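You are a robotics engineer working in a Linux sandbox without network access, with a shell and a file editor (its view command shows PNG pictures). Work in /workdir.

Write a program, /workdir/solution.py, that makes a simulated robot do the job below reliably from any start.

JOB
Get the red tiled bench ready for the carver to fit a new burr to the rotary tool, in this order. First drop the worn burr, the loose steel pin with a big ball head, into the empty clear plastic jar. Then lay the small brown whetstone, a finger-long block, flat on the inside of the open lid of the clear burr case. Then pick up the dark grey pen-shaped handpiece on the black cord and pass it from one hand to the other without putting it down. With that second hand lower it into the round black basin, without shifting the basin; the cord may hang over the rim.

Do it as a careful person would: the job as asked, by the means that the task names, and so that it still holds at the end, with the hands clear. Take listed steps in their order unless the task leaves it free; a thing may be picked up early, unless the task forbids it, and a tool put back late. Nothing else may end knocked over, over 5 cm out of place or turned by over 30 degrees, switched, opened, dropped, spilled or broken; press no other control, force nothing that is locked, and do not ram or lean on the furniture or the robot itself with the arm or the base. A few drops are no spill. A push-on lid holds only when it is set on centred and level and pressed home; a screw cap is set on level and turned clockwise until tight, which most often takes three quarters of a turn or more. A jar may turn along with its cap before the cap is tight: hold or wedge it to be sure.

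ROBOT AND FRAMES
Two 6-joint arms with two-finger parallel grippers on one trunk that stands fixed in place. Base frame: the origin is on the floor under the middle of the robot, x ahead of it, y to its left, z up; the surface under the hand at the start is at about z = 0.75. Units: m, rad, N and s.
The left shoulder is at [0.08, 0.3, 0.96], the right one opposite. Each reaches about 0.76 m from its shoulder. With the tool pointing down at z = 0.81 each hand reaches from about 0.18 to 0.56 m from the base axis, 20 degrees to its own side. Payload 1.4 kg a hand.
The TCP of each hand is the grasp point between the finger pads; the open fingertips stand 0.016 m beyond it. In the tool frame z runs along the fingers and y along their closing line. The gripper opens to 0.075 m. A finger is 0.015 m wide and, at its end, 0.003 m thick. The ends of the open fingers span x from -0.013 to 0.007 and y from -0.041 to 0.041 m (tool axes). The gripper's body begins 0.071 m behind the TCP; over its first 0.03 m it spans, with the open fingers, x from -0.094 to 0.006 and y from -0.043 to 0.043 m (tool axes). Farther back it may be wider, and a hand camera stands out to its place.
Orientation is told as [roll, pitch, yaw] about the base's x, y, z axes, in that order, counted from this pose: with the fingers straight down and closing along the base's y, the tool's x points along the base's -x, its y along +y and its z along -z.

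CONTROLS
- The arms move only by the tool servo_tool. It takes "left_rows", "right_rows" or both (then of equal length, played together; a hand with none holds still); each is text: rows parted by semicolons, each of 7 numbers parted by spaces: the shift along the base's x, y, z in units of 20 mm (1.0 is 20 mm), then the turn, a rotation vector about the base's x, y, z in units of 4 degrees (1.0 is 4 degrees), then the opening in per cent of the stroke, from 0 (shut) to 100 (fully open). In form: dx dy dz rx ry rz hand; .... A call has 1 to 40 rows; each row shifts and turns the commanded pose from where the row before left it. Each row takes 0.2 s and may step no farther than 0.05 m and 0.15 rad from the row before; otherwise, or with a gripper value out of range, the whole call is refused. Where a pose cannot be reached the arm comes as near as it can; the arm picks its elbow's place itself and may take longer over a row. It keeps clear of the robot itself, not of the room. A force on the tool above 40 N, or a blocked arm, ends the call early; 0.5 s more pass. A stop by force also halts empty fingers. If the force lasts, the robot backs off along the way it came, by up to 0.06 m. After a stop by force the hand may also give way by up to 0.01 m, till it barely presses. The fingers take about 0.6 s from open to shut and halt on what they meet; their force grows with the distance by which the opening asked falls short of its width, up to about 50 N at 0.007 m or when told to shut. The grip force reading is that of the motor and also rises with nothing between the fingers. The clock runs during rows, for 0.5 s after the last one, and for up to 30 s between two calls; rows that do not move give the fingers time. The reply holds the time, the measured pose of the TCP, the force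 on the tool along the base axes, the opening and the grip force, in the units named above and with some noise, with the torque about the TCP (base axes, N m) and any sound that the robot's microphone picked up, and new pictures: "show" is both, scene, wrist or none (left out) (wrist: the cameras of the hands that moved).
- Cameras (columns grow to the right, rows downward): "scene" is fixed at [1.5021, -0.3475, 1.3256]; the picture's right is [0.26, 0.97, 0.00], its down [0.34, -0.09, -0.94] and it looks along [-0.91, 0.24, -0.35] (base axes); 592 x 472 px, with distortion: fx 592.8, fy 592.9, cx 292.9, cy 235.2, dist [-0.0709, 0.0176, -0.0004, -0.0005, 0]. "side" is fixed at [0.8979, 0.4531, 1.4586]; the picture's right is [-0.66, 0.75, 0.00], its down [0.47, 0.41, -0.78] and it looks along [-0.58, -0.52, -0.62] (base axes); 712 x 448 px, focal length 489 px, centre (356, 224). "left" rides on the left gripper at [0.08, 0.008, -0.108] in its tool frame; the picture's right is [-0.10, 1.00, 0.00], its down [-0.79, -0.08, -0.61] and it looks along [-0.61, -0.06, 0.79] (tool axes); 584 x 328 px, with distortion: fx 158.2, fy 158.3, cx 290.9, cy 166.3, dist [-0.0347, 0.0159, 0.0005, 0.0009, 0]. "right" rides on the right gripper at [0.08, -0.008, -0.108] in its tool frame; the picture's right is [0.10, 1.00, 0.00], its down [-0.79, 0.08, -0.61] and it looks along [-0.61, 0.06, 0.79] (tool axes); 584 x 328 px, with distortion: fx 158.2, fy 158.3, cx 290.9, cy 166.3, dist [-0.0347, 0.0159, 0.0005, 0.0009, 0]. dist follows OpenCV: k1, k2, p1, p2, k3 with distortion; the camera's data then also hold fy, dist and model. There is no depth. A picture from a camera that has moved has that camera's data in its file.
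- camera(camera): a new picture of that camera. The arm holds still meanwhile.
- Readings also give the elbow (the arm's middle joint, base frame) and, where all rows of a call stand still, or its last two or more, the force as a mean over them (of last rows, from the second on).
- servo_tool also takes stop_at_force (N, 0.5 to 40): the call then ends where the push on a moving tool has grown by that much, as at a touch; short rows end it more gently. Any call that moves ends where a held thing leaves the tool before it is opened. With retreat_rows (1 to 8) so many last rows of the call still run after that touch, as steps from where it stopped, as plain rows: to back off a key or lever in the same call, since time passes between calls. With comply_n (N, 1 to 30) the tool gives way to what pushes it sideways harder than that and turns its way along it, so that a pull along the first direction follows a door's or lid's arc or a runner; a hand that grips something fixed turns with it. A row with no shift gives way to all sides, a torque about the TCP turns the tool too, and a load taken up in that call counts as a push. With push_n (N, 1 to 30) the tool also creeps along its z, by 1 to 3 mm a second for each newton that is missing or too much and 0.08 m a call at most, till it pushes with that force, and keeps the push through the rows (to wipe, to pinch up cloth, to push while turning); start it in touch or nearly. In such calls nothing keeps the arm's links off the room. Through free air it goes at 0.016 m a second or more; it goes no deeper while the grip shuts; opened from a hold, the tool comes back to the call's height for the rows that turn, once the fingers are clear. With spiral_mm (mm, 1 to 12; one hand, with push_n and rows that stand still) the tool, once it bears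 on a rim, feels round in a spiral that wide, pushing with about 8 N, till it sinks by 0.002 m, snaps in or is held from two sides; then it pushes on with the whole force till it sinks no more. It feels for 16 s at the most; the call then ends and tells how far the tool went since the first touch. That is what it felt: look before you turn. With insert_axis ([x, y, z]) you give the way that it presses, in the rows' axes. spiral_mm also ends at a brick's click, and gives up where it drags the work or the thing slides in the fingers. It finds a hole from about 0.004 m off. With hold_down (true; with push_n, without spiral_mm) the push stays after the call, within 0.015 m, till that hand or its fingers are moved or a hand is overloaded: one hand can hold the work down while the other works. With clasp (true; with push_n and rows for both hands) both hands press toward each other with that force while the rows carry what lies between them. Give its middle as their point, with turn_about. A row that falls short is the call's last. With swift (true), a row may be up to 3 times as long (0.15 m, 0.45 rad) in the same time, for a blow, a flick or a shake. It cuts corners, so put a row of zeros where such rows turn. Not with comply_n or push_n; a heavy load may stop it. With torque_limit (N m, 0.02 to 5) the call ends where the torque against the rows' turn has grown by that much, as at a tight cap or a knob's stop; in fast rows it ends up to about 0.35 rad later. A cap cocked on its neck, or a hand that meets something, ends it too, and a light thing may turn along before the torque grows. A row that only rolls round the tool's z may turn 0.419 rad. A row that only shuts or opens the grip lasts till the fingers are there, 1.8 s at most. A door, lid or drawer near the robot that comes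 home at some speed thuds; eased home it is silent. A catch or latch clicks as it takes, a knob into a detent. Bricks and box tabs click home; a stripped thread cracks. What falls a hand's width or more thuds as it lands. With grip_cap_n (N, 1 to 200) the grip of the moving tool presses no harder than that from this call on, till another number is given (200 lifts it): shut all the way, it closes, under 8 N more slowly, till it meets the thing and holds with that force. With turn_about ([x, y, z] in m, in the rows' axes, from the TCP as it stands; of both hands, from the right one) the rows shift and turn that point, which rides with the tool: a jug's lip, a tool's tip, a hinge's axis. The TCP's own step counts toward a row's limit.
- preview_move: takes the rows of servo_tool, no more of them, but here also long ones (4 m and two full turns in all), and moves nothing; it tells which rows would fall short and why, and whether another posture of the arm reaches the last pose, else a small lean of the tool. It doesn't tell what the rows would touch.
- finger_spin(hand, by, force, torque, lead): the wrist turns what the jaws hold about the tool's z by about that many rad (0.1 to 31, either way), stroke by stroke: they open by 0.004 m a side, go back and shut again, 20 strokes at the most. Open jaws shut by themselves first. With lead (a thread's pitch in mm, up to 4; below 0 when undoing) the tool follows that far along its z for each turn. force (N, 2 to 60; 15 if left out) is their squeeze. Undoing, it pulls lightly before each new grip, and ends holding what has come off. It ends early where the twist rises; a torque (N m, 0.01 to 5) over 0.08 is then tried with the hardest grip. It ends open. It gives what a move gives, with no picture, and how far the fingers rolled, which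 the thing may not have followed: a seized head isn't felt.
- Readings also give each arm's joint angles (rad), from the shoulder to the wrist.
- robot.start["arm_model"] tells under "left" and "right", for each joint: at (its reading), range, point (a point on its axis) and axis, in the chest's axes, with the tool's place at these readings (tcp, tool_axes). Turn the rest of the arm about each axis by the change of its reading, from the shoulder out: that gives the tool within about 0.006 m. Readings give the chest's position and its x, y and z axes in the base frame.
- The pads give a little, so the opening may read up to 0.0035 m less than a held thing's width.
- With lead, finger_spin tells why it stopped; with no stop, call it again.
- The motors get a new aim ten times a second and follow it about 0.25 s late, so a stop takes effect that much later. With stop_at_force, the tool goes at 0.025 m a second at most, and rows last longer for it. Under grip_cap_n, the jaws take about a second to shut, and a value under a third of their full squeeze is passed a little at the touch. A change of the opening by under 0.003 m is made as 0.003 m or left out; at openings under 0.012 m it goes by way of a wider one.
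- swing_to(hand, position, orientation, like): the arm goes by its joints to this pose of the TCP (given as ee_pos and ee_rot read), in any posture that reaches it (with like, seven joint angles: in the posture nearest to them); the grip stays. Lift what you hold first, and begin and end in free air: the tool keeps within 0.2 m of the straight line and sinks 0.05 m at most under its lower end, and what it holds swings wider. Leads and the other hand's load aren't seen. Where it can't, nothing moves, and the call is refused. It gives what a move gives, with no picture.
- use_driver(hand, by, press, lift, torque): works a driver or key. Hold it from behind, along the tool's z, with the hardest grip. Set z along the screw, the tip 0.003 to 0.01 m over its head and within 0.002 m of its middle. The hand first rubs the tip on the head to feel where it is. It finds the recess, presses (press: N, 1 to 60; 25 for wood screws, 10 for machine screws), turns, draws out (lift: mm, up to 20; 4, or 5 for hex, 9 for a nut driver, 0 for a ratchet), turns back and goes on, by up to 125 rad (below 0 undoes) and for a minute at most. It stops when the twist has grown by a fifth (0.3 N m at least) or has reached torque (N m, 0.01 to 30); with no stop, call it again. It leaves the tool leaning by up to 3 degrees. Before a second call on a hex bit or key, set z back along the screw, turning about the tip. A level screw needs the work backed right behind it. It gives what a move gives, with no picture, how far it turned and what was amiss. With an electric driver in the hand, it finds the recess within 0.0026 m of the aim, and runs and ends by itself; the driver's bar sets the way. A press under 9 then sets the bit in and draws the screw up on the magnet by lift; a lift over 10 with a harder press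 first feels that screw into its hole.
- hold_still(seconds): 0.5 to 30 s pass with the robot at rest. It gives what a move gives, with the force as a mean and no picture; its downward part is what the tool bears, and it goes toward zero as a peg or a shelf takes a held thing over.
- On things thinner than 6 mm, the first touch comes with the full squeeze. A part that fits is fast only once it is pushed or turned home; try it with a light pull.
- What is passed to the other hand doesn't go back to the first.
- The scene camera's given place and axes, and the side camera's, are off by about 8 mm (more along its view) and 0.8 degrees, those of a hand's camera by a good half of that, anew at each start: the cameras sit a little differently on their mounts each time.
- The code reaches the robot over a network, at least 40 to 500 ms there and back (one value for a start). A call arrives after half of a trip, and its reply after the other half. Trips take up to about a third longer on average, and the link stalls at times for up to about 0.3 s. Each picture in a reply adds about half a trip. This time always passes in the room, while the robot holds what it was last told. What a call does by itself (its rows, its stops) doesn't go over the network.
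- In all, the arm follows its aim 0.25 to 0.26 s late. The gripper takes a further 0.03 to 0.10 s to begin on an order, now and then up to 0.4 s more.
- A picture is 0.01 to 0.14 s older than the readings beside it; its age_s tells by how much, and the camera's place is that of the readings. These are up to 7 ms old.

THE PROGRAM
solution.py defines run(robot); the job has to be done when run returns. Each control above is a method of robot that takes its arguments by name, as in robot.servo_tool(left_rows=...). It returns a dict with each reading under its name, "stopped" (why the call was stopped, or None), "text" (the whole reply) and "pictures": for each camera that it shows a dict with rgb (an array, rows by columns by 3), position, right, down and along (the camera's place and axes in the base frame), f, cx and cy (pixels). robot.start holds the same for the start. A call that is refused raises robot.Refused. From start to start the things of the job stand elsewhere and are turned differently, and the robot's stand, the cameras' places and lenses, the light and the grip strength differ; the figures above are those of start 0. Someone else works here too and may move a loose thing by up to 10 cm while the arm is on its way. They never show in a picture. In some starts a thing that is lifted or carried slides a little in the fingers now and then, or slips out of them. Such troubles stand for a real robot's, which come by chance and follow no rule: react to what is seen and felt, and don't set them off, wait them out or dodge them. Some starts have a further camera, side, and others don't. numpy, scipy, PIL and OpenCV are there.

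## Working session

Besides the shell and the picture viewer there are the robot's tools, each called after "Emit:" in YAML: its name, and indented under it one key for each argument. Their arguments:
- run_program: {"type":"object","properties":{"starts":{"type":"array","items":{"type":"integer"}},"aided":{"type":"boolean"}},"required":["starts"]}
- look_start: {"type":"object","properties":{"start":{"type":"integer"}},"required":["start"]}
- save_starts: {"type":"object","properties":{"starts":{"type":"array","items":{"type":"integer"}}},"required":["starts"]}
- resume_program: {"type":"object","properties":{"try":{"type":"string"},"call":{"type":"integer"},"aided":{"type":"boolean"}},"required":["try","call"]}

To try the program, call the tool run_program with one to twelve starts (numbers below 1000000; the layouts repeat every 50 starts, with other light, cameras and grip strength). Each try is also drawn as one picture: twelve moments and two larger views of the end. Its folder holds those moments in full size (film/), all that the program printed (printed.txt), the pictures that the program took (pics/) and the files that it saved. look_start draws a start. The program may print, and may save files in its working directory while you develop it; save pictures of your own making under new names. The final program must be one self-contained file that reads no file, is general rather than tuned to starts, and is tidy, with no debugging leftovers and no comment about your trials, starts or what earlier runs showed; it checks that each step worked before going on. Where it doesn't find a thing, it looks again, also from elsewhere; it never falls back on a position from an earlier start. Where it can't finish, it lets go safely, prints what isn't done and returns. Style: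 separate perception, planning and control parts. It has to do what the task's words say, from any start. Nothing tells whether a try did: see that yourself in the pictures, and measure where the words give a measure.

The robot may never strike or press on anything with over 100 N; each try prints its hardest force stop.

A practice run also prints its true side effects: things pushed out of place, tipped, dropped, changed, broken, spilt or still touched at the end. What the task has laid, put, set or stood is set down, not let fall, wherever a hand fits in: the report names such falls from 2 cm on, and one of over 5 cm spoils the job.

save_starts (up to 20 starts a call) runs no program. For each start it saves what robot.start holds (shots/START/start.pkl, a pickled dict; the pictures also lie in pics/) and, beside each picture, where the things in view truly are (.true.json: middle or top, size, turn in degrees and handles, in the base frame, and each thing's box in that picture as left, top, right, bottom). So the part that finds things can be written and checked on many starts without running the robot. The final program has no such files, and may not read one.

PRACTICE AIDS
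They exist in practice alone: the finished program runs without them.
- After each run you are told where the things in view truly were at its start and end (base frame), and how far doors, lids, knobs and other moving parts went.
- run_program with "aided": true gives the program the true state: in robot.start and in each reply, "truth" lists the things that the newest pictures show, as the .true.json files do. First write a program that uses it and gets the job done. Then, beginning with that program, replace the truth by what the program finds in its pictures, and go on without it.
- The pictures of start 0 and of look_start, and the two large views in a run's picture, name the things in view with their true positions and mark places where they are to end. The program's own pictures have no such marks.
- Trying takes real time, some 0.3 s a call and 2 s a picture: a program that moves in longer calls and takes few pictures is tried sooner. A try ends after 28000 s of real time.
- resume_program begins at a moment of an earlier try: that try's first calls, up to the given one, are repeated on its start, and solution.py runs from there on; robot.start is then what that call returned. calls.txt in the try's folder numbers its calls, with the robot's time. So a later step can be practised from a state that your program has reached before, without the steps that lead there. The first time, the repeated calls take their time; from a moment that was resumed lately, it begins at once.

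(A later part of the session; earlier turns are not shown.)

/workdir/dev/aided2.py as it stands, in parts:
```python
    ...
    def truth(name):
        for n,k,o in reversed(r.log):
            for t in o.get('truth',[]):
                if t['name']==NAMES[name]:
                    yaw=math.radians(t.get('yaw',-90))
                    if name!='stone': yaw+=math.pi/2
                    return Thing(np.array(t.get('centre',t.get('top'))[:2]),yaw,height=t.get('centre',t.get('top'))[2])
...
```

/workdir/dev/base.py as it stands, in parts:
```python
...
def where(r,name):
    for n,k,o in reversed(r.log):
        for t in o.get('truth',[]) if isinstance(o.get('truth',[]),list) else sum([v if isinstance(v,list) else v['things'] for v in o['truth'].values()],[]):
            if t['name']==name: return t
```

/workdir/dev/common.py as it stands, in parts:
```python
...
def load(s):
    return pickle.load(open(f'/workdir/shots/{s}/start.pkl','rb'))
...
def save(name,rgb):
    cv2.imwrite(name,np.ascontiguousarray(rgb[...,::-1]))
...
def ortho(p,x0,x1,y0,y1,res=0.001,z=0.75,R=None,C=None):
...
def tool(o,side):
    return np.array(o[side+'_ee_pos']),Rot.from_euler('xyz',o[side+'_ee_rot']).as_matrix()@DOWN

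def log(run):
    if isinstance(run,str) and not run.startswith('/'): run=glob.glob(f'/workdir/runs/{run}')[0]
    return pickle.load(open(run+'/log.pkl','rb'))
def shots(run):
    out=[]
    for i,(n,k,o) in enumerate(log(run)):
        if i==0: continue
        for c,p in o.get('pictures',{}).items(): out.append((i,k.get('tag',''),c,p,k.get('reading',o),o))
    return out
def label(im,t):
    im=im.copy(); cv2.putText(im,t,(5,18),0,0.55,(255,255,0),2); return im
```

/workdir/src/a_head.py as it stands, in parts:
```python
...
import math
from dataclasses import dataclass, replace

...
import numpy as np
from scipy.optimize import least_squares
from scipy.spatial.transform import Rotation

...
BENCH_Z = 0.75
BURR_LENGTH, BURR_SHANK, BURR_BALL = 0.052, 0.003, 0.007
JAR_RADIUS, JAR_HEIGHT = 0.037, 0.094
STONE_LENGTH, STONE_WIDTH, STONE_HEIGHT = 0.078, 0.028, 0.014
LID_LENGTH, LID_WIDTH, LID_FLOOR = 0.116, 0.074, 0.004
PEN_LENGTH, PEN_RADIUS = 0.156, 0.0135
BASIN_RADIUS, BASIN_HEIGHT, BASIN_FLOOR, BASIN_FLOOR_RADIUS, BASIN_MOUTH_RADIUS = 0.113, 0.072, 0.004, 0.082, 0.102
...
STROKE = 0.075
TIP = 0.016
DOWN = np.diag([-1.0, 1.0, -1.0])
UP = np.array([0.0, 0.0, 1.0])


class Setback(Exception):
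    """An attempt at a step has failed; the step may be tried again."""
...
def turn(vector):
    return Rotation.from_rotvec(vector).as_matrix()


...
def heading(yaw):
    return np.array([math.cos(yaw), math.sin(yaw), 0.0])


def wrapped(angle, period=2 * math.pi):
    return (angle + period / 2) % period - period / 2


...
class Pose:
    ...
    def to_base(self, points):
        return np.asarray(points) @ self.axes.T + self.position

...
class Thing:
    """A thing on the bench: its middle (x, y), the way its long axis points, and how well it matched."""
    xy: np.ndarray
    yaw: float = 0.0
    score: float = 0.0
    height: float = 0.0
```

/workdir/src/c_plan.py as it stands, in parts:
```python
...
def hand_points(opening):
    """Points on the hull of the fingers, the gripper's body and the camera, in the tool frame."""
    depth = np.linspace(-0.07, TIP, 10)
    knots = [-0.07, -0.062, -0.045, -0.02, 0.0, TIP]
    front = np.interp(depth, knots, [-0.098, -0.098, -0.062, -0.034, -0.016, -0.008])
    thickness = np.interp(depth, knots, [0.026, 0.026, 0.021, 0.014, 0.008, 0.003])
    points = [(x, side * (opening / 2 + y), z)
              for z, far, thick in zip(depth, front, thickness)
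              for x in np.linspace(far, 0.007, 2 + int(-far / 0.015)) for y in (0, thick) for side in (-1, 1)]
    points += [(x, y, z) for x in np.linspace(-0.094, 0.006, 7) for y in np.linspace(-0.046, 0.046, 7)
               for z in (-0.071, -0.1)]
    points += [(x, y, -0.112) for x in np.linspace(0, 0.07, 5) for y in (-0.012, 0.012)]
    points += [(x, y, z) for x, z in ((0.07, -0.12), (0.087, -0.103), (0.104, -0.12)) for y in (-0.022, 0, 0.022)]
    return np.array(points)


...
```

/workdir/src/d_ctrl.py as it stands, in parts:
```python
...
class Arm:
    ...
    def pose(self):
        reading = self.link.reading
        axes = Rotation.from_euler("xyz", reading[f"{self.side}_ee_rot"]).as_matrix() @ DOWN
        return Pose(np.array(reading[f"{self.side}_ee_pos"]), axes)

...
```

View /tmp/g1.png

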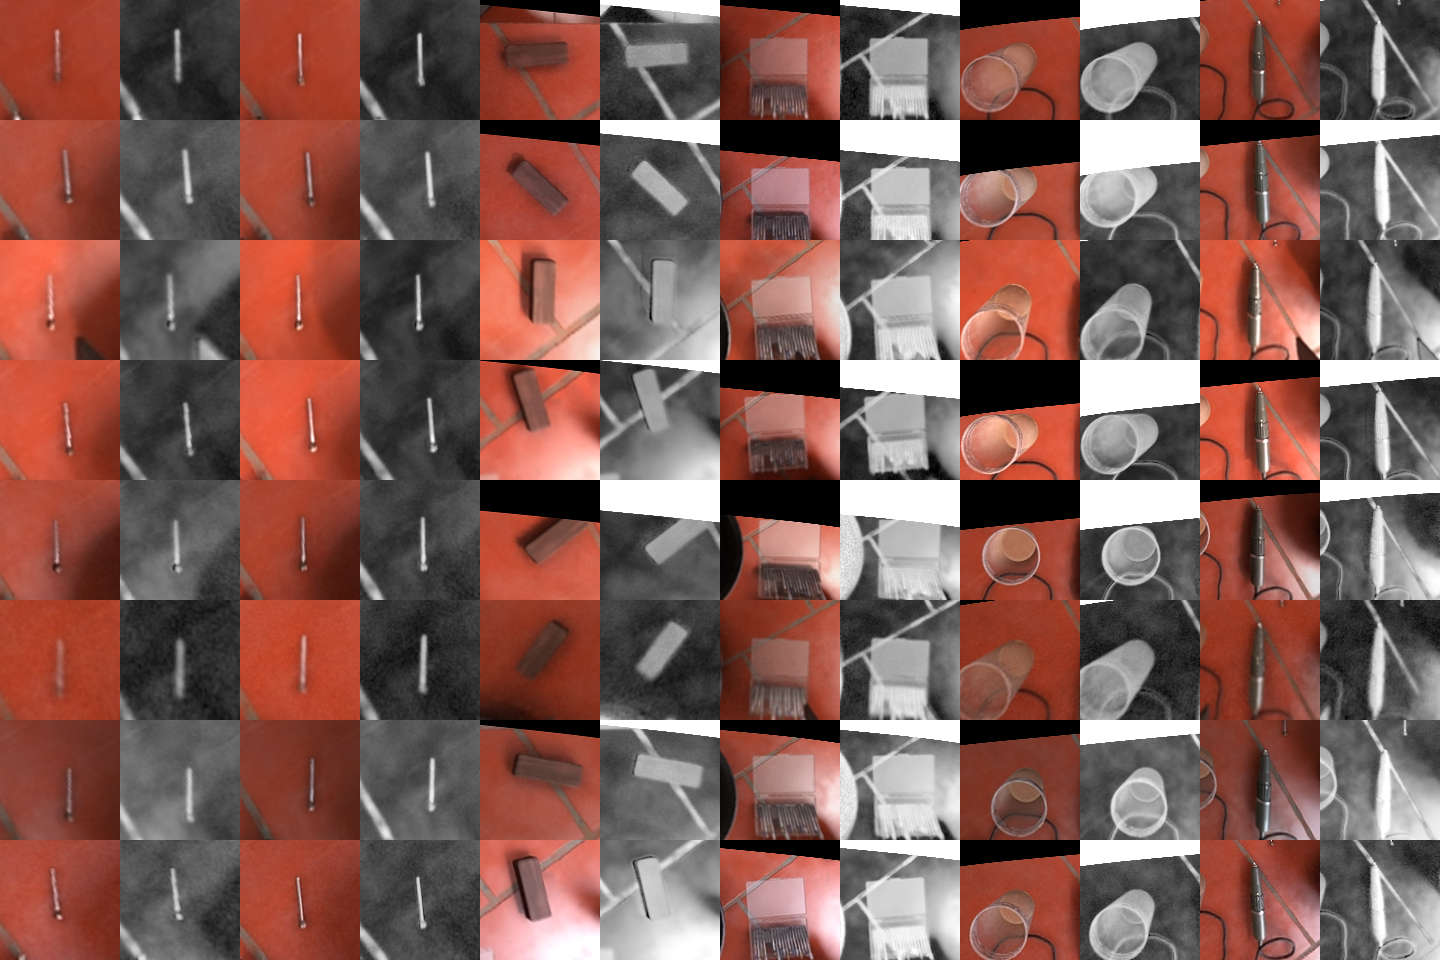

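```bash
cd /workdir && python - <<'E'
import re
s=open('src/a_head.py').read()
s=s.replace("from scipy.optimize import least_squares\n","")
s=s.replace("from dataclasses import dataclass, replace","from dataclasses import dataclass")
s=s.replace('''    """A thing on the bench: its middle (x, y), the way its long axis points, and how well it matched."""
    xy: np.ndarray
    yaw: float = 0.0
    score: float = 0.0
    height: float = 0.0
''','''    """A thing on a plane: its middle (x, y), the way its long axis points, and how well it matched."""
    xy: np.ndarray
    yaw: float = 0.0
    score: float = 0.0


BENCH = Pose(BENCH_Z * UP, np.eye(3))


def finger_points(opening):
    """Points on the hull of the two fingers, in the tool frame."""
    depth = np.linspace(-0.07, TIP, 10)
    front = np.interp(depth, FINGER_DEPTH, FINGER_FRONT)
    thickness = np.interp(depth, FINGER_DEPTH, FINGER_THICKNESS)
    return [np.array([(x, side * (opening / 2 + y), z) for z, far, thick in zip(depth, front, thickness)
                      for x in np.linspace(far, FINGER_BACK, 2 + int(-far / 0.015)) for y in (0, thick)])
            for side in (-1, 1)]
''')
s=s.replace('''TIP = 0.016
''','''TIP = 0.016
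FINGER_DEPTH = [-0.07, -0.062, -0.045, -0.02, 0.0, TIP]
FINGER_FRONT = [-0.098, -0.098, -0.062, -0.034, -0.016, -0.008]
FINGER_THICKNESS = [0.026, 0.026, 0.022, 0.012, 0.005, 0.002]
FINGER_BACK = 0.006
''')
open('src/a_head.py','w').write(s)
s=open('src/c_plan.py').read()
a=s.index('    depth = np.linspace(-0.07, TIP, 10)'); b=s.index('    points += [(x, y, z) for x in np.linspace(-0.094')
s=s[:a]+s[b:].replace('points += [(x, y, z) for x in np.linspace(-0.094, 0.006, 7) for y in np.linspace(-0.046, 0.046, 7)\n               for z','points = [(x, y, z) for x in np.linspace(-0.094, 0.006, 7) for y in np.linspace(-0.046, 0.046, 7)\n              for z',1).replace('    return np.array(points)\n','    return np.vstack([points, *finger_points(opening)])\n',1)
open('src/c_plan.py','w').write(s)
E
cat > src/b_perc.py <<'E'


# ----------------------------------------------------------------------------------------------
# Perception
# ----------------------------------------------------------------------------------------------

class View:
    """A hand camera's picture, as channels in which things stand out from the red bench.

    pale is high where a pixel is not red, whatever its brightness; dull also grows with darkness;
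    busy is high on fine texture.
    """

    def __init__(self, picture, pose, opening, mount=np.zeros(3)):
        self.picture, self.pose, self.opening = picture, pose, opening
        self.axes = np.column_stack([picture[key] for key in ("right", "down", "along")])
        self.position = np.array(picture["position"]) + pose.axes @ mount
        red, green, blue = cv2.split(cv2.GaussianBlur(picture["rgb"].astype(np.float32), (0, 0), 0.6) + 10)
        pale, bright = np.log((green + blue) / 2 / red), np.log(red)
        busy = np.log(cv2.GaussianBlur(np.abs(bright - cv2.GaussianBlur(bright, (0, 0), 1.5)), (0, 0), 2.5) + 0.01)
        self.channels = {"pale": pale, "dull": pale - 0.6 * bright, "dark": -bright, "busy": busy}

    def pixels(self, points):
        """Where points of the base frame show; far outside the picture for those out of its field."""
        local = (points - self.position) @ self.axes
        depth = np.maximum(local[..., 2], 0.3 * np.hypot(local[..., 0], local[..., 1]) + 1e-6)
        x, y = local[..., 0] / depth, local[..., 1] / depth
        k1, k2, p1, p2, k3 = self.picture.get("dist", [0.0] * 5)
        r2 = x * x + y * y
        gain = 1 + r2 * (k1 + r2 * (k2 + r2 * k3))
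        column = self.picture["f"] * (x * gain + 2 * p1 * x * y + p2 * (r2 + 2 * x * x))
        row = self.picture.get("fy", self.picture["f"]) * (y * gain + p1 * (r2 + 2 * y * y) + 2 * p2 * x * y)
        return np.stack([column + self.picture["cx"], row + self.picture["cy"]], -1).astype(np.float32)

    def sample(self, channel, pixels):
        """The channel at a 2-D array of pixels; NaN where nothing is seen."""
        return cv2.remap(self.channels[channel], pixels, None, cv2.INTER_LINEAR, borderValue=math.nan)

    def hide(self, points, margin=5):
        """Blanks out the convex hull of some points of the tool frame."""
        hull = cv2.convexHull(np.round(self.pixels(self.pose.to_base(points))).astype(np.int32))
        mask = np.zeros(self.picture["rgb"].shape[:2], np.uint8)
        cv2.fillConvexPoly(mask, hull, 1)
        cv2.polylines(mask, [hull], True, 1, margin)
        for values in self.channels.values():
            values[mask > 0] = math.nan
        return self

    def without_hand(self):
        for finger in finger_points(self.opening):
            self.hide(finger)
        return self.hide(box_corners((-0.094, 0.008), (-0.052, 0.052), (-0.13, -0.062)))


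def box_corners(xs, ys, zs):
    return np.array([(x, y, z) for x in xs for y in ys for z in zs])


def camera_mount(views):
    """How far a camera sits from its given place, in the tool frame, from where it sees the open fingers."""
    ticks = np.arange(-0.018, 0.0181, 0.0012)
    shifts = np.stack(np.meshgrid(ticks, ticks, ticks), -1).reshape(-1, 3)
    total = -((shifts / 0.02) ** 2).sum(axis=1)
    for view in views:
        edges, normals = [], []
        for side in (-1, 1):
            face = side * view.opening / 2
            for z in np.linspace(-0.02, 0.012, 6):
                edges += [(FINGER_BACK, face + side * np.interp(z, FINGER_DEPTH, FINGER_THICKNESS), z),
                          (np.interp(z, FINGER_DEPTH, FINGER_FRONT), face, z)]
                normals += [(0, side, 0.6), (0, -side, 0)]
            edges += [(FINGER_BACK, face + side * 0.001, TIP - 0.001)] * 2
            normals += [(0.8, 0, 0.6)] * 2
        inner, outer = (view.sample("dark", view.pixels(view.pose.to_base(
            np.array(edges) + offset * np.array(normals) - shifts[:, None]))) for offset in (-0.0012, 0.0012))
        total += np.tanh(np.nan_to_num(inner - outer) / 0.5).sum(axis=1)
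    weights = np.exp(total - total.max())
    return weights @ shifts / weights.sum()


@dataclass
class Edge:
    """A stretch of a thing's outline: the channel is higher at the inner points than at the outer ones."""
    channel: str
    inner: np.ndarray
    outer: np.ndarray
    levels: tuple
    contrast: float
    weight: float = 1.0


def straight_edge(channel, start, end, inset, outset, levels, contrast, count=6, weight=1.0):
    """An edge that runs anticlockwise round the thing."""
    start, end = np.array(start), np.array(end)
    points = np.linspace(start, end, count)
    normal = np.array([end[1] - start[1], start[0] - end[0]]) / np.linalg.norm(end - start)
    return Edge(channel, points - inset * normal, points + outset * normal, levels, contrast, weight)


def round_edges(channel, inner, outer, levels, contrast, weight=1.0):
    """A circle, as four edges."""
    circle = np.array([heading(yaw)[:2] for yaw in np.radians(np.arange(0, 360, 10))])
    return [Edge(channel, inner * arc, outer * arc, levels, contrast, weight) for arc in np.split(circle, 4)]


def oblong_edges(channel, length, width, gap, levels, contrast):
    x, y = length / 2, width / 2
    sides = [((-x + gap, -y), (x - gap, -y)), ((x - gap, y), (-x + gap, y)),
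             ((x, -y + gap), (x, y - gap)), ((-x, y - gap), (-x, -y + gap))]
    return [straight_edge(channel, *side, gap, gap, levels, contrast) for side in sides]


@dataclass
class Outline:
    """What a thing looks like from above, and how finely it has to be searched for."""
    edges: list
    step: float
    period: float
    yaw_step: float
    least_score: float


def burr_outline():
    level, half = (BURR_SHANK,), BURR_LENGTH / 2 - 0.004
    flanks = [straight_edge("pale", (-side * half, 0), (side * half, 0), 0, 0.0055, level, 0.15, count=8)
              for side in (-1, 1)]
    ends = [Edge("pale", np.array([(side * (half - d), 0) for d in (0, 0.004, 0.008)]),
                 np.array([(side * (half + 0.009 + d), 0) for d in (0, 0.004, 0.008)]), level, 0.15)
            for side in (-1, 1)]
    return Outline(flanks + ends, 0.0015, math.pi, math.radians(6), 0.7)


def jar_outline():
    body = round_edges("pale", JAR_RADIUS - 0.009, JAR_RADIUS + 0.002, (0.0, JAR_HEIGHT), 0.15)
    return Outline(body, 0.003, 0.0, 0.0, 0.6)


def stone_outline():
    edges = oblong_edges("dull", STONE_LENGTH, STONE_WIDTH, 0.0045, (0.0, STONE_HEIGHT), 0.3)
    return Outline(edges, 0.003, math.pi, math.radians(7.5), 0.6)


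def lid_outline():
    """The lid's x points over the hinge to the tray, where the rack of burrs makes a fine texture."""
    x, y, gap, level = LID_WIDTH / 2, LID_LENGTH / 2, 0.005, (LID_FLOOR,)
    edges = [straight_edge("pale", *side, gap, gap, level, 0.15, count=8) for side in
             (((-x, y - gap), (-x, gap - y)), ((gap - x, -y), (x + 0.02, -y)), ((x + 0.02, y), (gap - x, y)))]
    rack = np.linspace((0.085, -0.035), (0.085, 0.035), 5)
    edges.append(Edge("busy", rack, rack - (0.09, 0), level, 0.6))
    return Outline(edges, 0.004, 2 * math.pi, math.radians(6), 0.55)


def handpiece_outline():
    """The handpiece's x points from its nose to its cord."""
    level = (PEN_RADIUS,)
    stations = np.array([-0.062, -0.05, -0.035, -0.02, -0.005, 0.01, 0.025, 0.04, 0.055, 0.07])
    radii = np.interp(stations, [-0.065, -0.013, 0.02], [0.008, 0.0115, PEN_RADIUS])
    edges = [Edge("dull", np.column_stack([stations, side * (radii - 0.004)])[part],
                  np.column_stack([stations, side * (radii + 0.005)])[part], level, 0.4)
             for side in (-1, 1) for part in (slice(0, 5), slice(5, 10))]
    edges.append(Edge("dull", np.array([(-0.061, 0), (-0.061, -0.003), (-0.061, 0.003)]),
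                      np.array([(-0.085, 0), (-0.072, -0.008), (-0.072, 0.008)]), level, 0.4))
    edges.append(Edge("dull", np.array([(0.07, -0.007), (0.07, 0.007)]),
                      np.array([(0.094, -0.012), (0.094, 0.012)]), level, 0.4))
    return Outline(edges, 0.003, 2 * math.pi, math.radians(4), 0.6)


def basin_outline():
    rim = round_edges("dull", BASIN_RADIUS - 0.009, BASIN_RADIUS + 0.009, (BASIN_HEIGHT,), 0.6)
    return Outline(rim, 0.005, 0.0, 0.0, 0.4)


OUTLINES = {"burr": burr_outline(), "jar": jar_outline(), "stone": stone_outline(), "lid": lid_outline(),
            "handpiece": handpiece_outline(), "basin": basin_outline()}


def outline_scores(view, outline, plane, xs, ys, yaws):
    """How well the outline fits at each yaw and each place of a square grid on the plane, 1 at best.

    An edge with several levels is matched to their least value, which leaves an upright thing's footprint.
    """
    step = xs[1] - xs[0]
    margin = math.ceil(max(np.linalg.norm([*edge.inner, *edge.outer], axis=1).max() for edge in outline.edges) / step)
    grid = np.meshgrid(*[ticks[0] + step * np.arange(-margin, len(ticks) + margin) for ticks in (xs, ys)], [0.0],
                       indexing="ij")
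    ground = plane.to_base(np.concatenate(grid, -1))
    plans = {(channel, levels): np.min([view.sample(channel, view.pixels(ground + z * plane.axes[:, 2]))
                                        for z in levels], axis=0)
             for channel, levels in {(edge.channel, edge.levels) for edge in outline.edges}}
    scores = []
    for yaw in yaws:
        rotation = turn(yaw * UP)[:2, :2]
        fits = []
        for edge in outline.edges:
            inner, outer = (np.array([plans[edge.channel, edge.levels][i:i + len(xs), j:j + len(ys)]
                                      for i, j in np.round(points @ rotation.T / step).astype(int) + margin])
                            for points in (edge.inner, edge.outer))
            contrast = np.tanh((inner - outer) / edge.contrast)
            fits.append(np.where(np.isnan(contrast), UNSEEN_FIT, contrast).mean(axis=0))
        mean = np.average(fits, axis=0, weights=[edge.weight for edge in outline.edges])
        scores.append(0.75 * mean + 0.25 * np.min(fits, axis=0))
    return np.array(scores)


UNSEEN_FIT = 0.3


def locate(view, outline, low, high, yaw=0.0, yaw_doubt=math.pi, plane=BENCH):
    """The best fit of an outline between two corners of the plane."""
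    yaw_doubt = min(yaw_doubt, outline.period / 2)
    yaws = yaw + np.linspace(-yaw_doubt, yaw_doubt, 1 + 2 * math.ceil(yaw_doubt / (outline.yaw_step or 1)))
    xs, ys = (np.arange(a, b + outline.step, outline.step) for a, b in zip(low, high))
    scores = outline_scores(view, outline, plane, xs, ys, yaws)
    k, i, j = np.unravel_index(scores.argmax(), scores.shape)
    ticks = np.linspace(-3, 3, 19)
    xs, ys = xs[i] + outline.step * ticks, ys[j] + outline.step * ticks
    yaws = np.unique(yaws[k] + outline.yaw_step * np.linspace(-1.5, 1.5, 9))
    scores = outline_scores(view, outline, plane, xs, ys, yaws)
    weights = np.exp((scores - scores.max()) / 0.025)
    weights /= weights.sum()
    return Thing(np.array([weights.sum((0, 2)) @ xs, weights.sum((0, 1)) @ ys]),
                 wrapped(weights.sum((1, 2)) @ yaws), float(scores.max()))
E
cat > dev/ev.py <<'E'
import sys,time,math; sys.path.insert(0,'/workdir/dev')
from common import *
G={}
import types
M=types.ModuleType('M'); sys.modules['M']=M
exec(''.join(open(f'/workdir/src/{n}.py').read() for n in('a_head','b_perc','c_plan')),M.__dict__)
NAMES={'burr':'round burr','jar':'plastic jar','stone':'small whetstone','lid':'burr case lid','handpiece':'rotary handpiece','basin':'black rubber basin','bottle':'glue bottle'}
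def mkview(p,rd,c,mount=np.zeros(3)):
    return M.View(p,M.Pose(*tool(rd,c)),rd[c+'_opening'],mount)
def tru(L,i,name):
    for rng in (range(i,-1,-1),range(i,len(L))):
        for j in rng:
            for t in L[j][2].get('truth',[]):
                if t['name']==NAMES[name] and (name!='lid' or 'top' in t):
                    yaw=math.radians(t.get('yaw') if t.get('yaw') is not None else -90)
                    if name!='stone': yaw+=math.pi/2
                    return np.array(t.get('centre',t.get('top'))),yaw
def draw(view,name,th,col=(0,255,0),im=None,plane=None,outline=None):
    im=view.picture['rgb'].copy() if im is None else im
    plane=plane or M.BENCH
    Rz=M.turn(th.yaw*M.UP)[:2,:2]
    for e in (outline or M.OUTLINES[name]).edges:
        for z in e.levels:
            P=((e.inner+e.outer)/2)@Rz.T+th.xy
            for u,v in view.pixels(plane.to_base(np.c_[P,np.full(len(P),z)])):
                if abs(u)<2000 and abs(v)<2000: cv2.circle(im,(int(round(u)),int(round(v))),0,col,-1)
    return im
E
cat > /tmp/a.py <<'E'
import sys; sys.path.insert(0,'/workdir/dev')
from ev import *
for c in('right','left'):
    t=time.time()
    A=np.array([M.camera_mount([mkview(load(s)['pictures'][c],load(s),c)]) for s in range(36)])*1000
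    print(c,A.mean(0).round(1),A.std(0).round(1),np.abs(A).max(0).round(1),time.time()-t)
for s in (0,2,3,6,10,19,22,26):
    run=f'005_start{s}'; S=shots(run); o=log(run)[0][2]
    for c in('right','left'):
        V=[mkview(o['pictures'][c],o,c)]+[mkview(p,rd,c) for i,t,cc,p,rd,_ in S if cc==c and t.startswith('survey')]
        print(s,c,[(M.camera_mount([v])*1000).round(1).tolist() for v in V],(M.camera_mount(V)*1000).round(1))
E
python /tmp/a.py
```

```text
right [0.2 0.  3.5] [3.5 2.5 4.2] [ 7.9  5.8 15.9] 4.067625284194946
left [-2.1  0.5  4.3] [4.2 2.5 4.1] [11.   6.  11.3] 3.957531452178955
0 right [[-0.8, -1.9, 7.4], [4.5, 0.3, -0.4], [4.1, -0.0, -0.8]] [ 4.7 -0.  -2.8]
0 left [[-6.2, 4.0, -1.5], [-2.4, 2.3, -5.3], [-6.9, 3.2, 0.5]] [-6.2  3.7 -1.1]
2 right [[-2.4, -4.4, 8.1], [-2.2, -4.5, 7.4], [-2.0, -4.6, 6.2]] [-2.2 -4.8  6.8]
2 left [[4.7, 1.0, -0.8], [0.1, 2.4, 6.3], [1.2, -0.8, 4.6]] [ 5.5  1.1 -3.1]
3 right [[-2.0, 1.1, 8.1], [-2.2, 0.9, 8.2], [-2.4, 0.8, 9.7]] [-2.2  1.2  8.7]
3 left [[-6.6, -1.6, 11.2], [-0.1, -4.8, 0.6], [-6.0, -0.2, -1.6]] [-4.9 -2.5  8.8]
6 right [[0.7, -0.7, 2.4], [0.5, -0.4, 2.7], [0.1, -0.9, 3.5]] [ 0.4 -0.9  2.8]
6 left [[-1.1, 0.8, 8.9], [4.7, -1.2, -1.5], [1.2, 0.7, 5.0]] [0.  0.2 7.8]
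10 right [[3.4, 1.9, 0.1], [2.8, 1.6, 1.0], [2.4, 2.3, 2.4]] [3.2 1.8 0.2]
10 left [[-5.1, -3.9, 7.8], [-5.8, -3.3, 7.7], [-4.6, -4.1, 4.3]] [-5.1 -3.6  6.9]
19 right [[-2.3, 2.6, 15.9], [-1.7, 2.8, 15.1], [-2.0, 3.0, 15.5]] [-2.2  2.6 16. ]
19 left [[-2.6, 4.9, -1.7], [-1.4, 4.0, -1.1], [-2.9, 4.3, 1.6]] [-8.2  6.8  8.7]
22 right [[7.9, -4.8, -5.3], [7.6, -4.7, -5.1], [7.8, -4.6, -5.0]] [ 8.  -4.8 -5.8]
22 left [[-8.6, 2.2, 11.3], [-0.6, -1.1, -1.4], [-4.4, 0.6, 2.9]] [-9.5  2.4 14.1]
26 right [[6.0, -0.1, -6.0], [6.3, 0.0, -5.2], [6.1, 0.0, -4.6]] [ 6.4 -0.  -6.1]
26 left [[-2.6, 1.2, 3.4], [3.9, -2.1, -6.1], [-4.8, 1.9, -0.6]] [-2.8  1.1  5.5]
```

```bash
cd /workdir && python - <<'E'
s=open('src/b_perc.py').read()
s=s.replace('''    total = -((shifts / 0.02) ** 2).sum(axis=1)
    for view in views:''','''    contrasts = []
    for view in views:''')
s=s.replace('''        total += np.tanh(np.nan_to_num(inner - outer) / 0.5).sum(axis=1)
    weights = np.exp(total - total.max())
''','''        contrasts.append(np.nan_to_num(inner - outer))
    total = 2 * np.tanh(np.max(contrasts, axis=0) / 0.5).sum(axis=1) - ((shifts / 0.012) ** 2).sum(axis=1)
    weights = np.exp(total - total.max())
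''')
s=s.replace("face = side * view.opening / 2\n","face = side * (view.opening / 2 + 0.0007)\n")
open('src/b_perc.py','w').write(s)
s=open('src/a_head.py').read()
s=s.replace("[0.026, 0.026, 0.022, 0.012, 0.005, 0.002]","[0.026, 0.026, 0.022, 0.013, 0.006, 0.003]").replace("FINGER_BACK = 0.006","FINGER_BACK = 0.007")
open('src/a_head.py','w').write(s)
E
cat > /tmp/a.py <<'E'
import sys; sys.path.insert(0,'/workdir/dev')
from ev import *
for c in('right','left'):
    A=np.array([M.camera_mount([mkview(load(s)['pictures'][c],load(s),c)]) for s in range(36)])*1000
    print(c,A.mean(0).round(1),A.std(0).round(1),np.abs(A).max(0).round(1))
tests=[('burr','survey1','right'),('burr','burr far','right'),('burr','burr near','right'),('burr','burr touch','right'),('jar','survey2','right'),('jar','jar far','right'),('jar','jar near','right'),('stone','survey1','left'),('stone','stone far','left'),('stone','stone near','left'),('lid','survey2','left'),('lid','lid near','left'),('handpiece','survey2','right'),('handpiece','pen far','right'),('handpiece','pen near','right'),('basin','survey2','right'),('basin','survey2','left'),('basin','basin far','left')]
res={t:[] for t in tests}
for s in (0,2,3,6,10,19,22,26):
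    run=f'005_start{s}'; S=shots(run); L=log(run); o=L[0][2]; mt={}
    for c in('right','left'):
        mt[c]=M.camera_mount([mkview(o['pictures'][c],o,c)]+[mkview(p,rd,c) for i,t,cc,p,rd,_ in S if cc==c and t.startswith('survey')])
    for name,tag,c in tests:
        i,t,cc,p,rd,_=[x for x in S if x[1]==tag and x[2]==c][0]
        v=mkview(p,rd,c,mt[c]).without_hand(); T,yaw=tru(L,i,name); t0=time.time()
        if tag.startswith('survey'): th=M.locate(v,M.OUTLINES[name],(0.22,-0.5 if c=='right' else -0.15),(0.7,0.15 if c=='right' else 0.55))
        else: th=M.locate(v,M.OUTLINES[name],T[:2]-0.12,T[:2]+0.12)
        per=M.OUTLINES[name].period
        e=(th.xy-T[:2])*1000
        res[name,tag,c].append(f'{e[0]:4.0f}{e[1]:4.0f}{(math.degrees(M.wrapped(th.yaw-yaw,per)) if per else 0):4.0f} {th.score:.2f}')
    print(s,time.time()-t0,end=';')
print()
for t in tests: print(f'{t[0][:5]:5s} {t[1][:10]:10s}','|'.join(res[t]))
E
time python /tmp/a.py
```

```text
right [ 3.  -0.4  1.8] [3.6 2.6 4.3] [11.   5.8 14.8]
left [0.9 0.6 2.5] [4.3 2.6 4.8] [ 9.5  6.  10.6]
0 0.0025205612182617188;2 0.0023851394653320312;3 0.0027494430541992188;6 0.002710103988647461;10 0.0023658275604248047;19 0.0025091171264648438;22 0.002529621124267578;26 0.0024466514587402344;
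burr  survey1     -12  -3   1 1.00|  -5   1   5 1.00|  -2 -11   3 0.97|   5   6   6 1.00|  -0  -2   3 0.98|  -1  -0  -1 0.98|   6   7   0 0.98| -14  -3   7 0.99
burr  burr far     -9  -0   2 1.00|  -4   4   5 1.00|  -1  -1   2 1.00|   2  10   5 1.00|  -2   4   1 1.00|  -4   4  -2 1.00|  -4   7  -1 1.00|  -4   0   6 1.00
burr  burr near    -7  -0   1 1.00|  -3   3   5 1.00|  -2   2   1 1.00|  -3   6   4 1.00|  -2   5   1 1.00|  -3   4  -1 1.00|  -5   6  -1 1.00|  -3   1   6 1.00
burr  burr touch   -6  -2  -0 1.00|  -4   2   4 1.00|  -3   3   1 1.00| -17 -77  26 0.90| -20 -81  24 0.91|  -2   3  -1 1.00|  -4 -68  23 0.92|  -5   1   5 1.00
jar   survey2      -7  -3   0 0.99|   9  -7   0 0.79|   3 -11   0 0.78|  18  -2   0 0.87| 113 268   0 0.74|  -9  -1   0 0.88|   1   4   0 0.83|   8  -8   0 0.88
jar   jar far      -5  -0   0 0.62|  -3 -14   0 0.54|  -0  -3   0 0.76|   6 -10   0 0.61|  -2 -12   0 0.59|   3   1   0 0.73|   2   2   0 0.61|  -2  -4   0 0.64
jar   jar near     -4   0   0 0.76|   2  -3   0 0.56|   1  -1   0 0.68|  68 -36   0 0.49| -30  94   0 0.48|   3   0   0 0.69| -35 100   0 0.51|  -1  -4   0 0.59
stone survey1      -4  -3  -3 0.90|   1  -1  -0 0.95| -13  -6   6 0.70| -28 -15   5 0.82| 211-387  61 0.66| -14   8  -1 0.94|  -9   6   1 0.92| -17 -14  -0 0.76
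stone stone far    -1   4  -1 0.95|   1  -6   0 0.87|  -5  -3   9 0.88| -12 -15   5 0.94|  -5   7  -1 0.92|  -0   5  -2 0.97|  -5   1   2 0.89|  -1  -2   5 0.93
stone stone near   -0   5   0 0.96|  -2  -6   0 0.79|   3  -1   5 0.94|  -9  -9   5 0.89|  -5   6   0 0.93|  -2   3  -1 0.94|  -3  -2   2 0.91|   4  -1  -2 0.80
lid   survey2      -4  -0   0 0.95|   4   0   1 0.94|  -7  -1   4 0.83| -17 -12   3 0.80|  -1  12   1 0.65|  -6   4  -3 0.96|  -9   6   2 0.80|  -6  -9   5 0.89
lid   lid near      2   2  -1 0.67|   1   1  -2 0.67|  -3   7   1 0.64|  10  31 -88 0.67|   2   6   0 0.71|   3   3  -2 0.71|  -1   7   2 0.65|  -3   3  -0 0.75
handp survey2     -11  -3  -1 0.93|  20  -2-177 0.85|  -3 -11  -1 0.86|   8   1   3 0.92|   5  -4   0 0.84|  -4  -2  -3 0.89|  21   0 174 0.80|  -7  -4   4 0.88
handp pen far      -8   0  -0 0.93|  -5   1   3 0.90|  51  -1 179 0.88|   2   5   3 0.91|  -5   2  -1 0.91|   9   4  -1 0.82|  -6   9  -1 0.88|  -4  -1   5 0.87
handp pen near     24  -1-179 0.92|  33   0-177 0.89|  48   2-180 0.86|   1   1   3 0.92|  -4   1  -1 0.88|  48   2 179 0.85|  49   3 179 0.83|  16  -5-179 0.81
basin survey2     -10 -11   0 0.87| -14 -12   0 0.57|  -3 -46   0 0.49|  -6  -4   0 0.44|   0 -18   0 0.50|   9   1   0 0.68|  33  29   0 0.51| -35 -24   0 0.64
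basin survey2      -4   4   0 0.83|   6  10   0 0.74|   7  -1   0 0.84|   0 -16   0 0.59| -10  14   0 0.70| -19  18   0 0.70|  -5   8   0 0.81|  11 -10   0 0.82
basin basin far     0  -2   0 0.76|   4  -7   0 0.77|   2  -6   0 0.74| -58   5   0 0.44|  -2  10   0 0.70|  -0   2   0 0.77|  -2   3   0 0.69|   1 -11   0 0.75
real	0m20.976s
user	0m18.797s
sys	0m2.763s
```

```bash
cd /workdir && cat > /tmp/b.py <<'E'
import sys; sys.path.insert(0,'/workdir/dev')
from ev import *
ims=[]
for s,name,tag,c in [(6,'burr','burr touch','right'),(10,'jar','jar near','right'),(10,'jar','jar far','right'),(6,'basin','basin far','left'),(6,'lid','lid near','left'),(3,'stone','survey1','left')]:
    run=f'005_start{s}'; S=shots(run); L=log(run); o=L[0][2]
    mt=M.camera_mount([mkview(o['pictures'][c],o,c)]+[mkview(p,rd,c) for i,t,cc,p,rd,_ in S if cc==c and t.startswith('survey')])
    i,t,cc,p,rd,_=[x for x in S if x[1]==tag and x[2]==c][0]
    v=mkview(p,rd,c,mt).without_hand(); T,yaw=tru(L,i,name)
    th=M.locate(v,M.OUTLINES[name],T[:2]-0.12,T[:2]+0.12)
    im=p['rgb'].copy(); im[np.isnan(v.channels['pale'])]//=2
    im=draw(v,name,th,im=im); im=draw(v,name,M.Thing(T[:2],yaw),(0,0,255),im)
    ims.append(label(im,f'{s} {tag} {th.score:.2f}'))
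save('/tmp/g1.png',grid(ims,3))
E
python /tmp/b.py
```

```text
(no output)
```

View /tmp/g1.png

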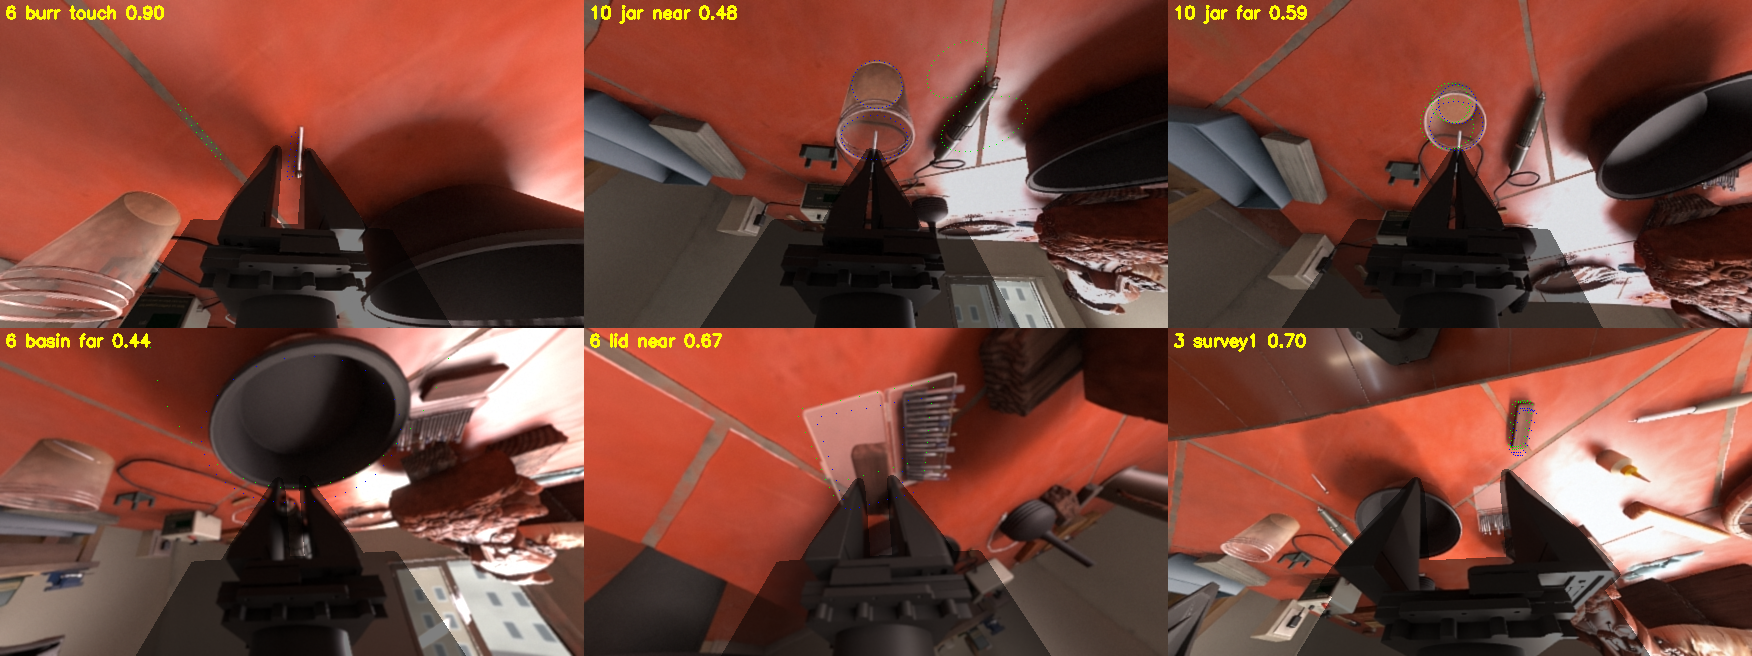

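```bash
cd /workdir && cat > /tmp/b.py <<'E'
import sys; sys.path.insert(0,'/workdir/dev')
from ev import *
T=truth(0)
for k in T:
    if any(w in k for w in('jar','basin','handpiece','collet','lid','whetstone','round burr')): print(k,{a:b for a,b in T[k].items() if a not in('name','box')})
ims=[]
for s in (6,0,3,10):
    run=f'005_start{s}'; S=shots(run); L=log(run)
    for i,t,c,p,rd,o in S:
        if t in('take closed','take done','take held','basin far','basin touch') and c=='left':
            ims.append(label(up(p['rgb'],(200,60,380,260),k=2,g=0.6)[::1],f'{s} {t}'))
            P,A=tool(rd,'left'); cr=[x for x in o['truth'] if x['name']=='collet ring']; h=[x for x in o['truth'] if x['name']=='rotary handpiece']
            if s in(6,0): print(s,t,rd['left_opening'],[((np.array(x['centre'])-P)@A*1000).round(0) for x in cr+h])
save('/tmp/g1.png',cv2.resize(grid(ims,5),None,fx=0.75,fy=0.75,interpolation=cv2.INTER_AREA))
E
python /tmp/b.py
```

```text
round burr {'centre': [0.406, -0.17, 0.753], 'size': [0.007, 0.007, 0.052], 'yaw': -90.0, 'tilt': 87, 'foot_top_z': [0.747, 0.758]}
plastic jar_top {'top': [0.5, -0.35, 0.753], 'size': [0.044, 0.044], 'yaw': -90.0}
small whetstone {'centre': [0.322, 0.265, 0.757], 'size': [0.078, 0.028, 0.014], 'yaw': 94.0, 'tilt': 0, 'foot_top_z': [0.75, 0.764]}
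burr case lid_top {'top': [0.513, 0.23, 0.754], 'size': [0.112, 0.068], 'yaw': -90.0}
rotary handpiece {'centre': [0.54, -0.21, 0.763], 'size': [0.029, 0.027, 0.156], 'yaw': -90.0, 'tilt': 91, 'foot_top_z': [0.748, 0.778]}
black rubber basin_top {'top': [0.52, 0.02, 0.754], 'size': [0.12, 0.12], 'yaw': -90.0}
burr case lid {'centre': [0.513, 0.23, 0.753], 'handles': [[0.475, 0.23, 0.755]], 'moves': 'turns', 'axis': [0.0, -1.0, 0.0], 'pivot': [0.552, 0.23, 0.76], 'now': 180.0, 'shut_open': [0.0, 180.0]}
6 take closed 0.0208 [array([-48., -12.,  -3.]), array([-48., -12.,  -3.])]
6 take done 0.0208 [array([-49., -12.,  -2.]), array([-48., -12.,  -2.])]
6 take held 0.0208 [array([-50., -14., -13.]), array([-49., -14., -13.])]
6 basin far 0.0205 [array([-56., -15., -21.]), array([-55., -15., -21.])]
6 basin touch 0.0205 [array([-57., -14., -22.]), array([-57., -14., -21.])]
0 take closed 0.0249 [array([-35.,   6.,  -0.]), array([-34.,   6.,  -0.])]
0 take done 0.0246 [array([-34.,   6.,   1.]), array([-34.,   6.,   1.])]
0 take held 0.0243 [array([-34.,   5.,   7.]), array([-33.,   5.,   7.])]
0 basin far 0.0243 [array([-31.,  -0.,   6.]), array([-30.,  -1.,   6.])]
0 basin touch 0.0243 [array([-33.,   2.,   4.]), array([-33.,   2.,   4.])]
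```

View /tmp/g1.png

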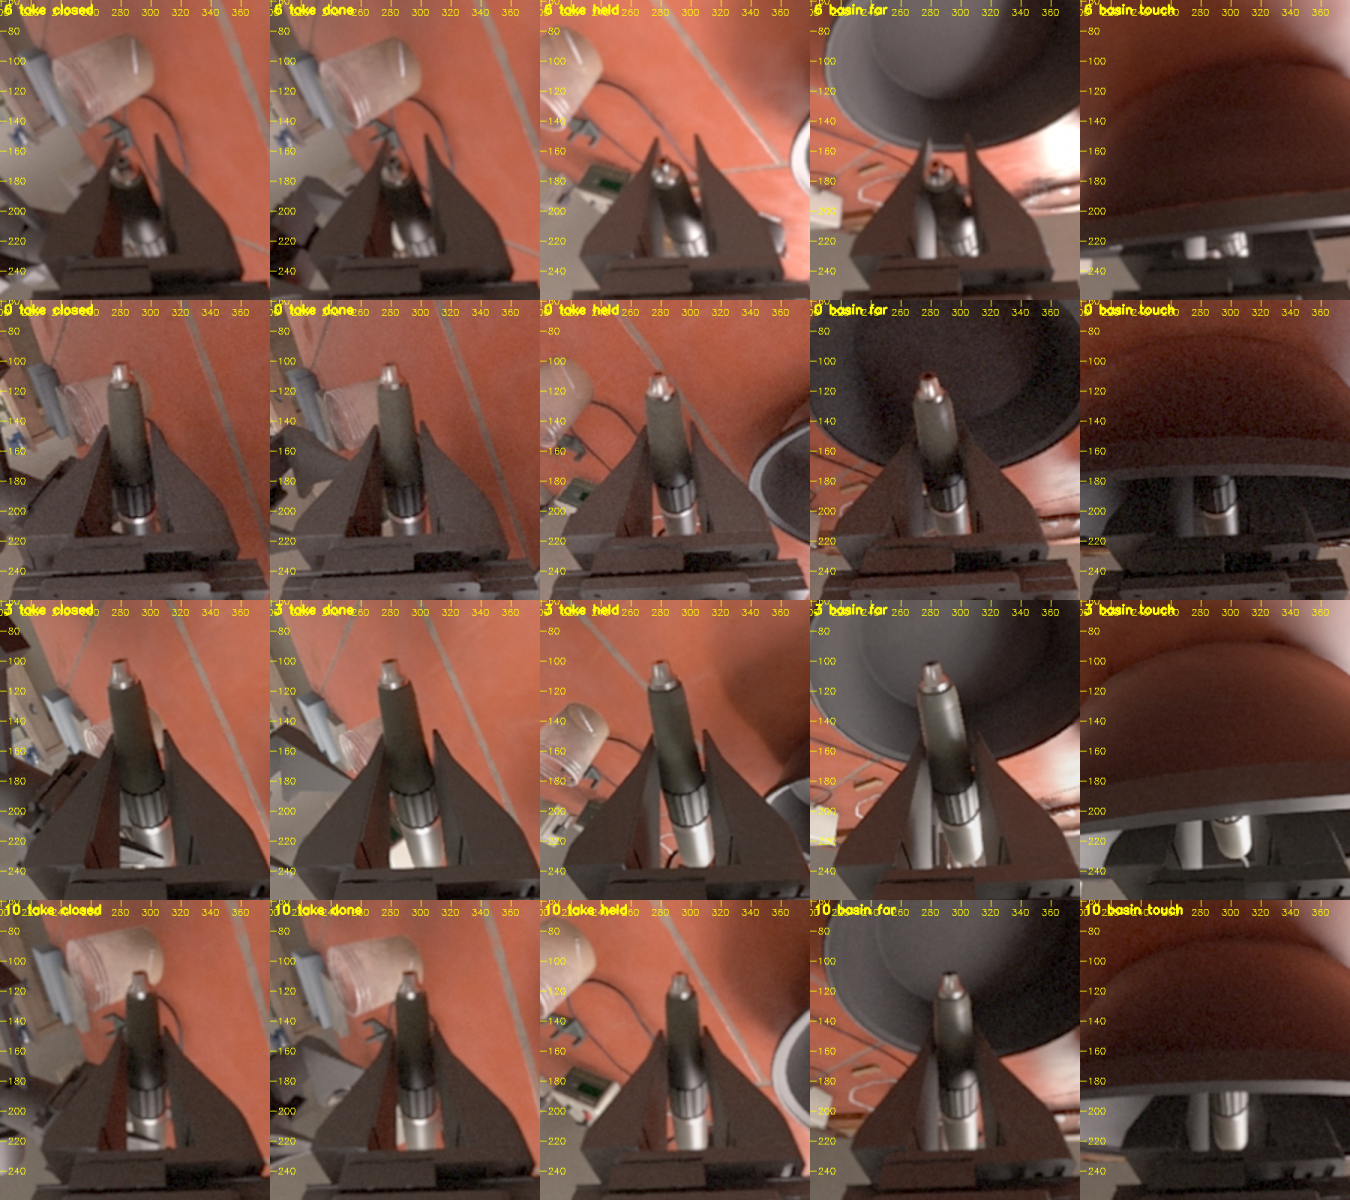

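```bash
cd /workdir && python - <<'E'
s=open('src/b_perc.py').read()
s=s.replace("edges += [(FINGER_BACK, face + side * np.interp","edges += [(0.005, face + side * np.interp").replace("edges += [(FINGER_BACK, face + side * 0.001, TIP - 0.001)] * 2","edges += [(0.005, face + side * 0.001, TIP - 0.003)] * 2")
open('src/b_perc.py','w').write(s)
E
cat >> dev/ev.py <<'E'
import functools
@functools.lru_cache(None)
def runinfo(run):
    S=shots(run); L=log(run); o=L[0][2]; mt={}
    for c in('right','left'):
        mt[c]=M.camera_mount([mkview(o['pictures'][c],o,c)]+[mkview(p,rd,c) for i,t,cc,p,rd,_ in S if cc==c and t.startswith('survey')])
    return S,L,mt
def getview(run,tag,c,n=0):
    S,L,mt=runinfo(run)
    i,t,cc,p,rd,_=[x for x in S if x[1]==tag and x[2]==c][n]
    return mkview(p,rd,c,mt[c]).without_hand(),L,i
RUNS5=[f'005_start{s}' for s in (0,2,3,6,10,19,22,26)]
E
cat > /tmp/b.py <<'E'
import sys; sys.path.insert(0,'/workdir/dev')
from ev import *
for c in('right','left'):
    A=np.array([M.camera_mount([mkview(load(s)['pictures'][c],load(s),c)]) for s in range(36)])*1000
    print(c,A.mean(0).round(1),A.std(0).round(1))
def best(v,T,mk,rs):
    sc=[M.locate(v,mk(r),T[:2]-0.02,T[:2]+0.02).score for r in rs]; k=int(np.argmax(sc)); return f'{rs[k]*1000:.0f}/{sc[k]:.2f}'
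for name,tag,c,what,mk,rs in [(n,t,c,w,mk,rs) for n,ts,c,w,mk,rs in [
 ('jar',('survey2','jar far','jar near','jar check'),'right','rim edge',lambda r:M.Outline(M.round_edges('pale',r-0.0015,r+0.0015,(0.094,),0.6),0.0015,0,0,0),np.arange(0.032,0.045,0.001)),
 ('jar',('survey2','jar far','jar near','jar check'),'right','base edge',lambda r:M.Outline(M.round_edges('pale',r-0.002,r+0.002,(0.002,),0.6),0.0015,0,0,0),np.arange(0.026,0.037,0.001)),
 ('basin',('survey2','basin far','basin check'),'left','rim',lambda r:M.Outline(M.round_edges('pale',r-0.003,r+0.003,(0.072,),1.),0.003,0,0,0),np.arange(0.092,0.126,0.002))] for t in ts]:
    out=[]
    for run in RUNS5:
        v,L,i=getview(run,tag,c); out.append(best(v,tru(L,i,name)[0],mk,rs))
    print(what,tag,' '.join(out))
ims=[]
for run in RUNS5:
    v,L,i=getview(run,'jar check','right'); T=tru(L,i,'jar')[0]
    for z in (0.752,0.844):
        im=ortho(v.picture,T[0]-0.06,T[0]+0.06,T[1]-0.06,T[1]+0.06,0.00075,z,C=v.position)[:160,:160]; ims.append(im)
save('/tmp/g1.png',grid(ims,8))
E
python /tmp/b.py
```

```text
right [ 1.3 -0.5 -0.2] [4.  2.7 4.9]
left [-0.7  0.7  0.7] [4.4 2.6 5.2]
rim edge survey2 40/0.38 41/0.37 43/0.34 41/0.40 40/0.65 40/0.30 40/0.45 41/0.41
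rim edge jar far 40/0.51 41/0.48 40/0.41 41/0.50 40/0.50 41/0.43 41/0.43 40/0.47
rim edge jar near 39/0.37 41/0.32 40/0.34 44/0.26 41/0.34 41/0.28 41/0.22 40/0.31
rim edge jar check 40/0.63 40/0.66 40/0.52 40/0.70 40/0.69 40/0.53 40/0.55 40/0.59
base edge survey2 35/0.23 36/0.24 36/0.26 36/0.26 36/0.26 35/0.19 35/0.26 36/0.25
base edge jar far 35/0.19 36/0.24 35/0.32 36/0.25 36/0.27 36/0.24 36/0.27 35/0.26
base edge jar near 36/0.24 36/0.27 35/0.31 36/0.24 36/0.28 36/0.25 36/0.25 36/0.24
base edge jar check 36/0.18 27/0.13 36/0.26 28/0.13 36/0.18 26/0.19 36/0.27 35/0.28
rim survey2 114/0.39 112/0.45 120/0.40 118/0.27 110/0.39 106/0.35 110/0.41 120/0.41
rim basin far 114/0.37 118/0.31 120/0.31 104/0.26 110/0.31 112/0.37 110/0.28 120/0.29
rim basin check 112/0.39 112/0.46 116/0.34 108/0.34 110/0.45 110/0.36 110/0.38 116/0.34
```

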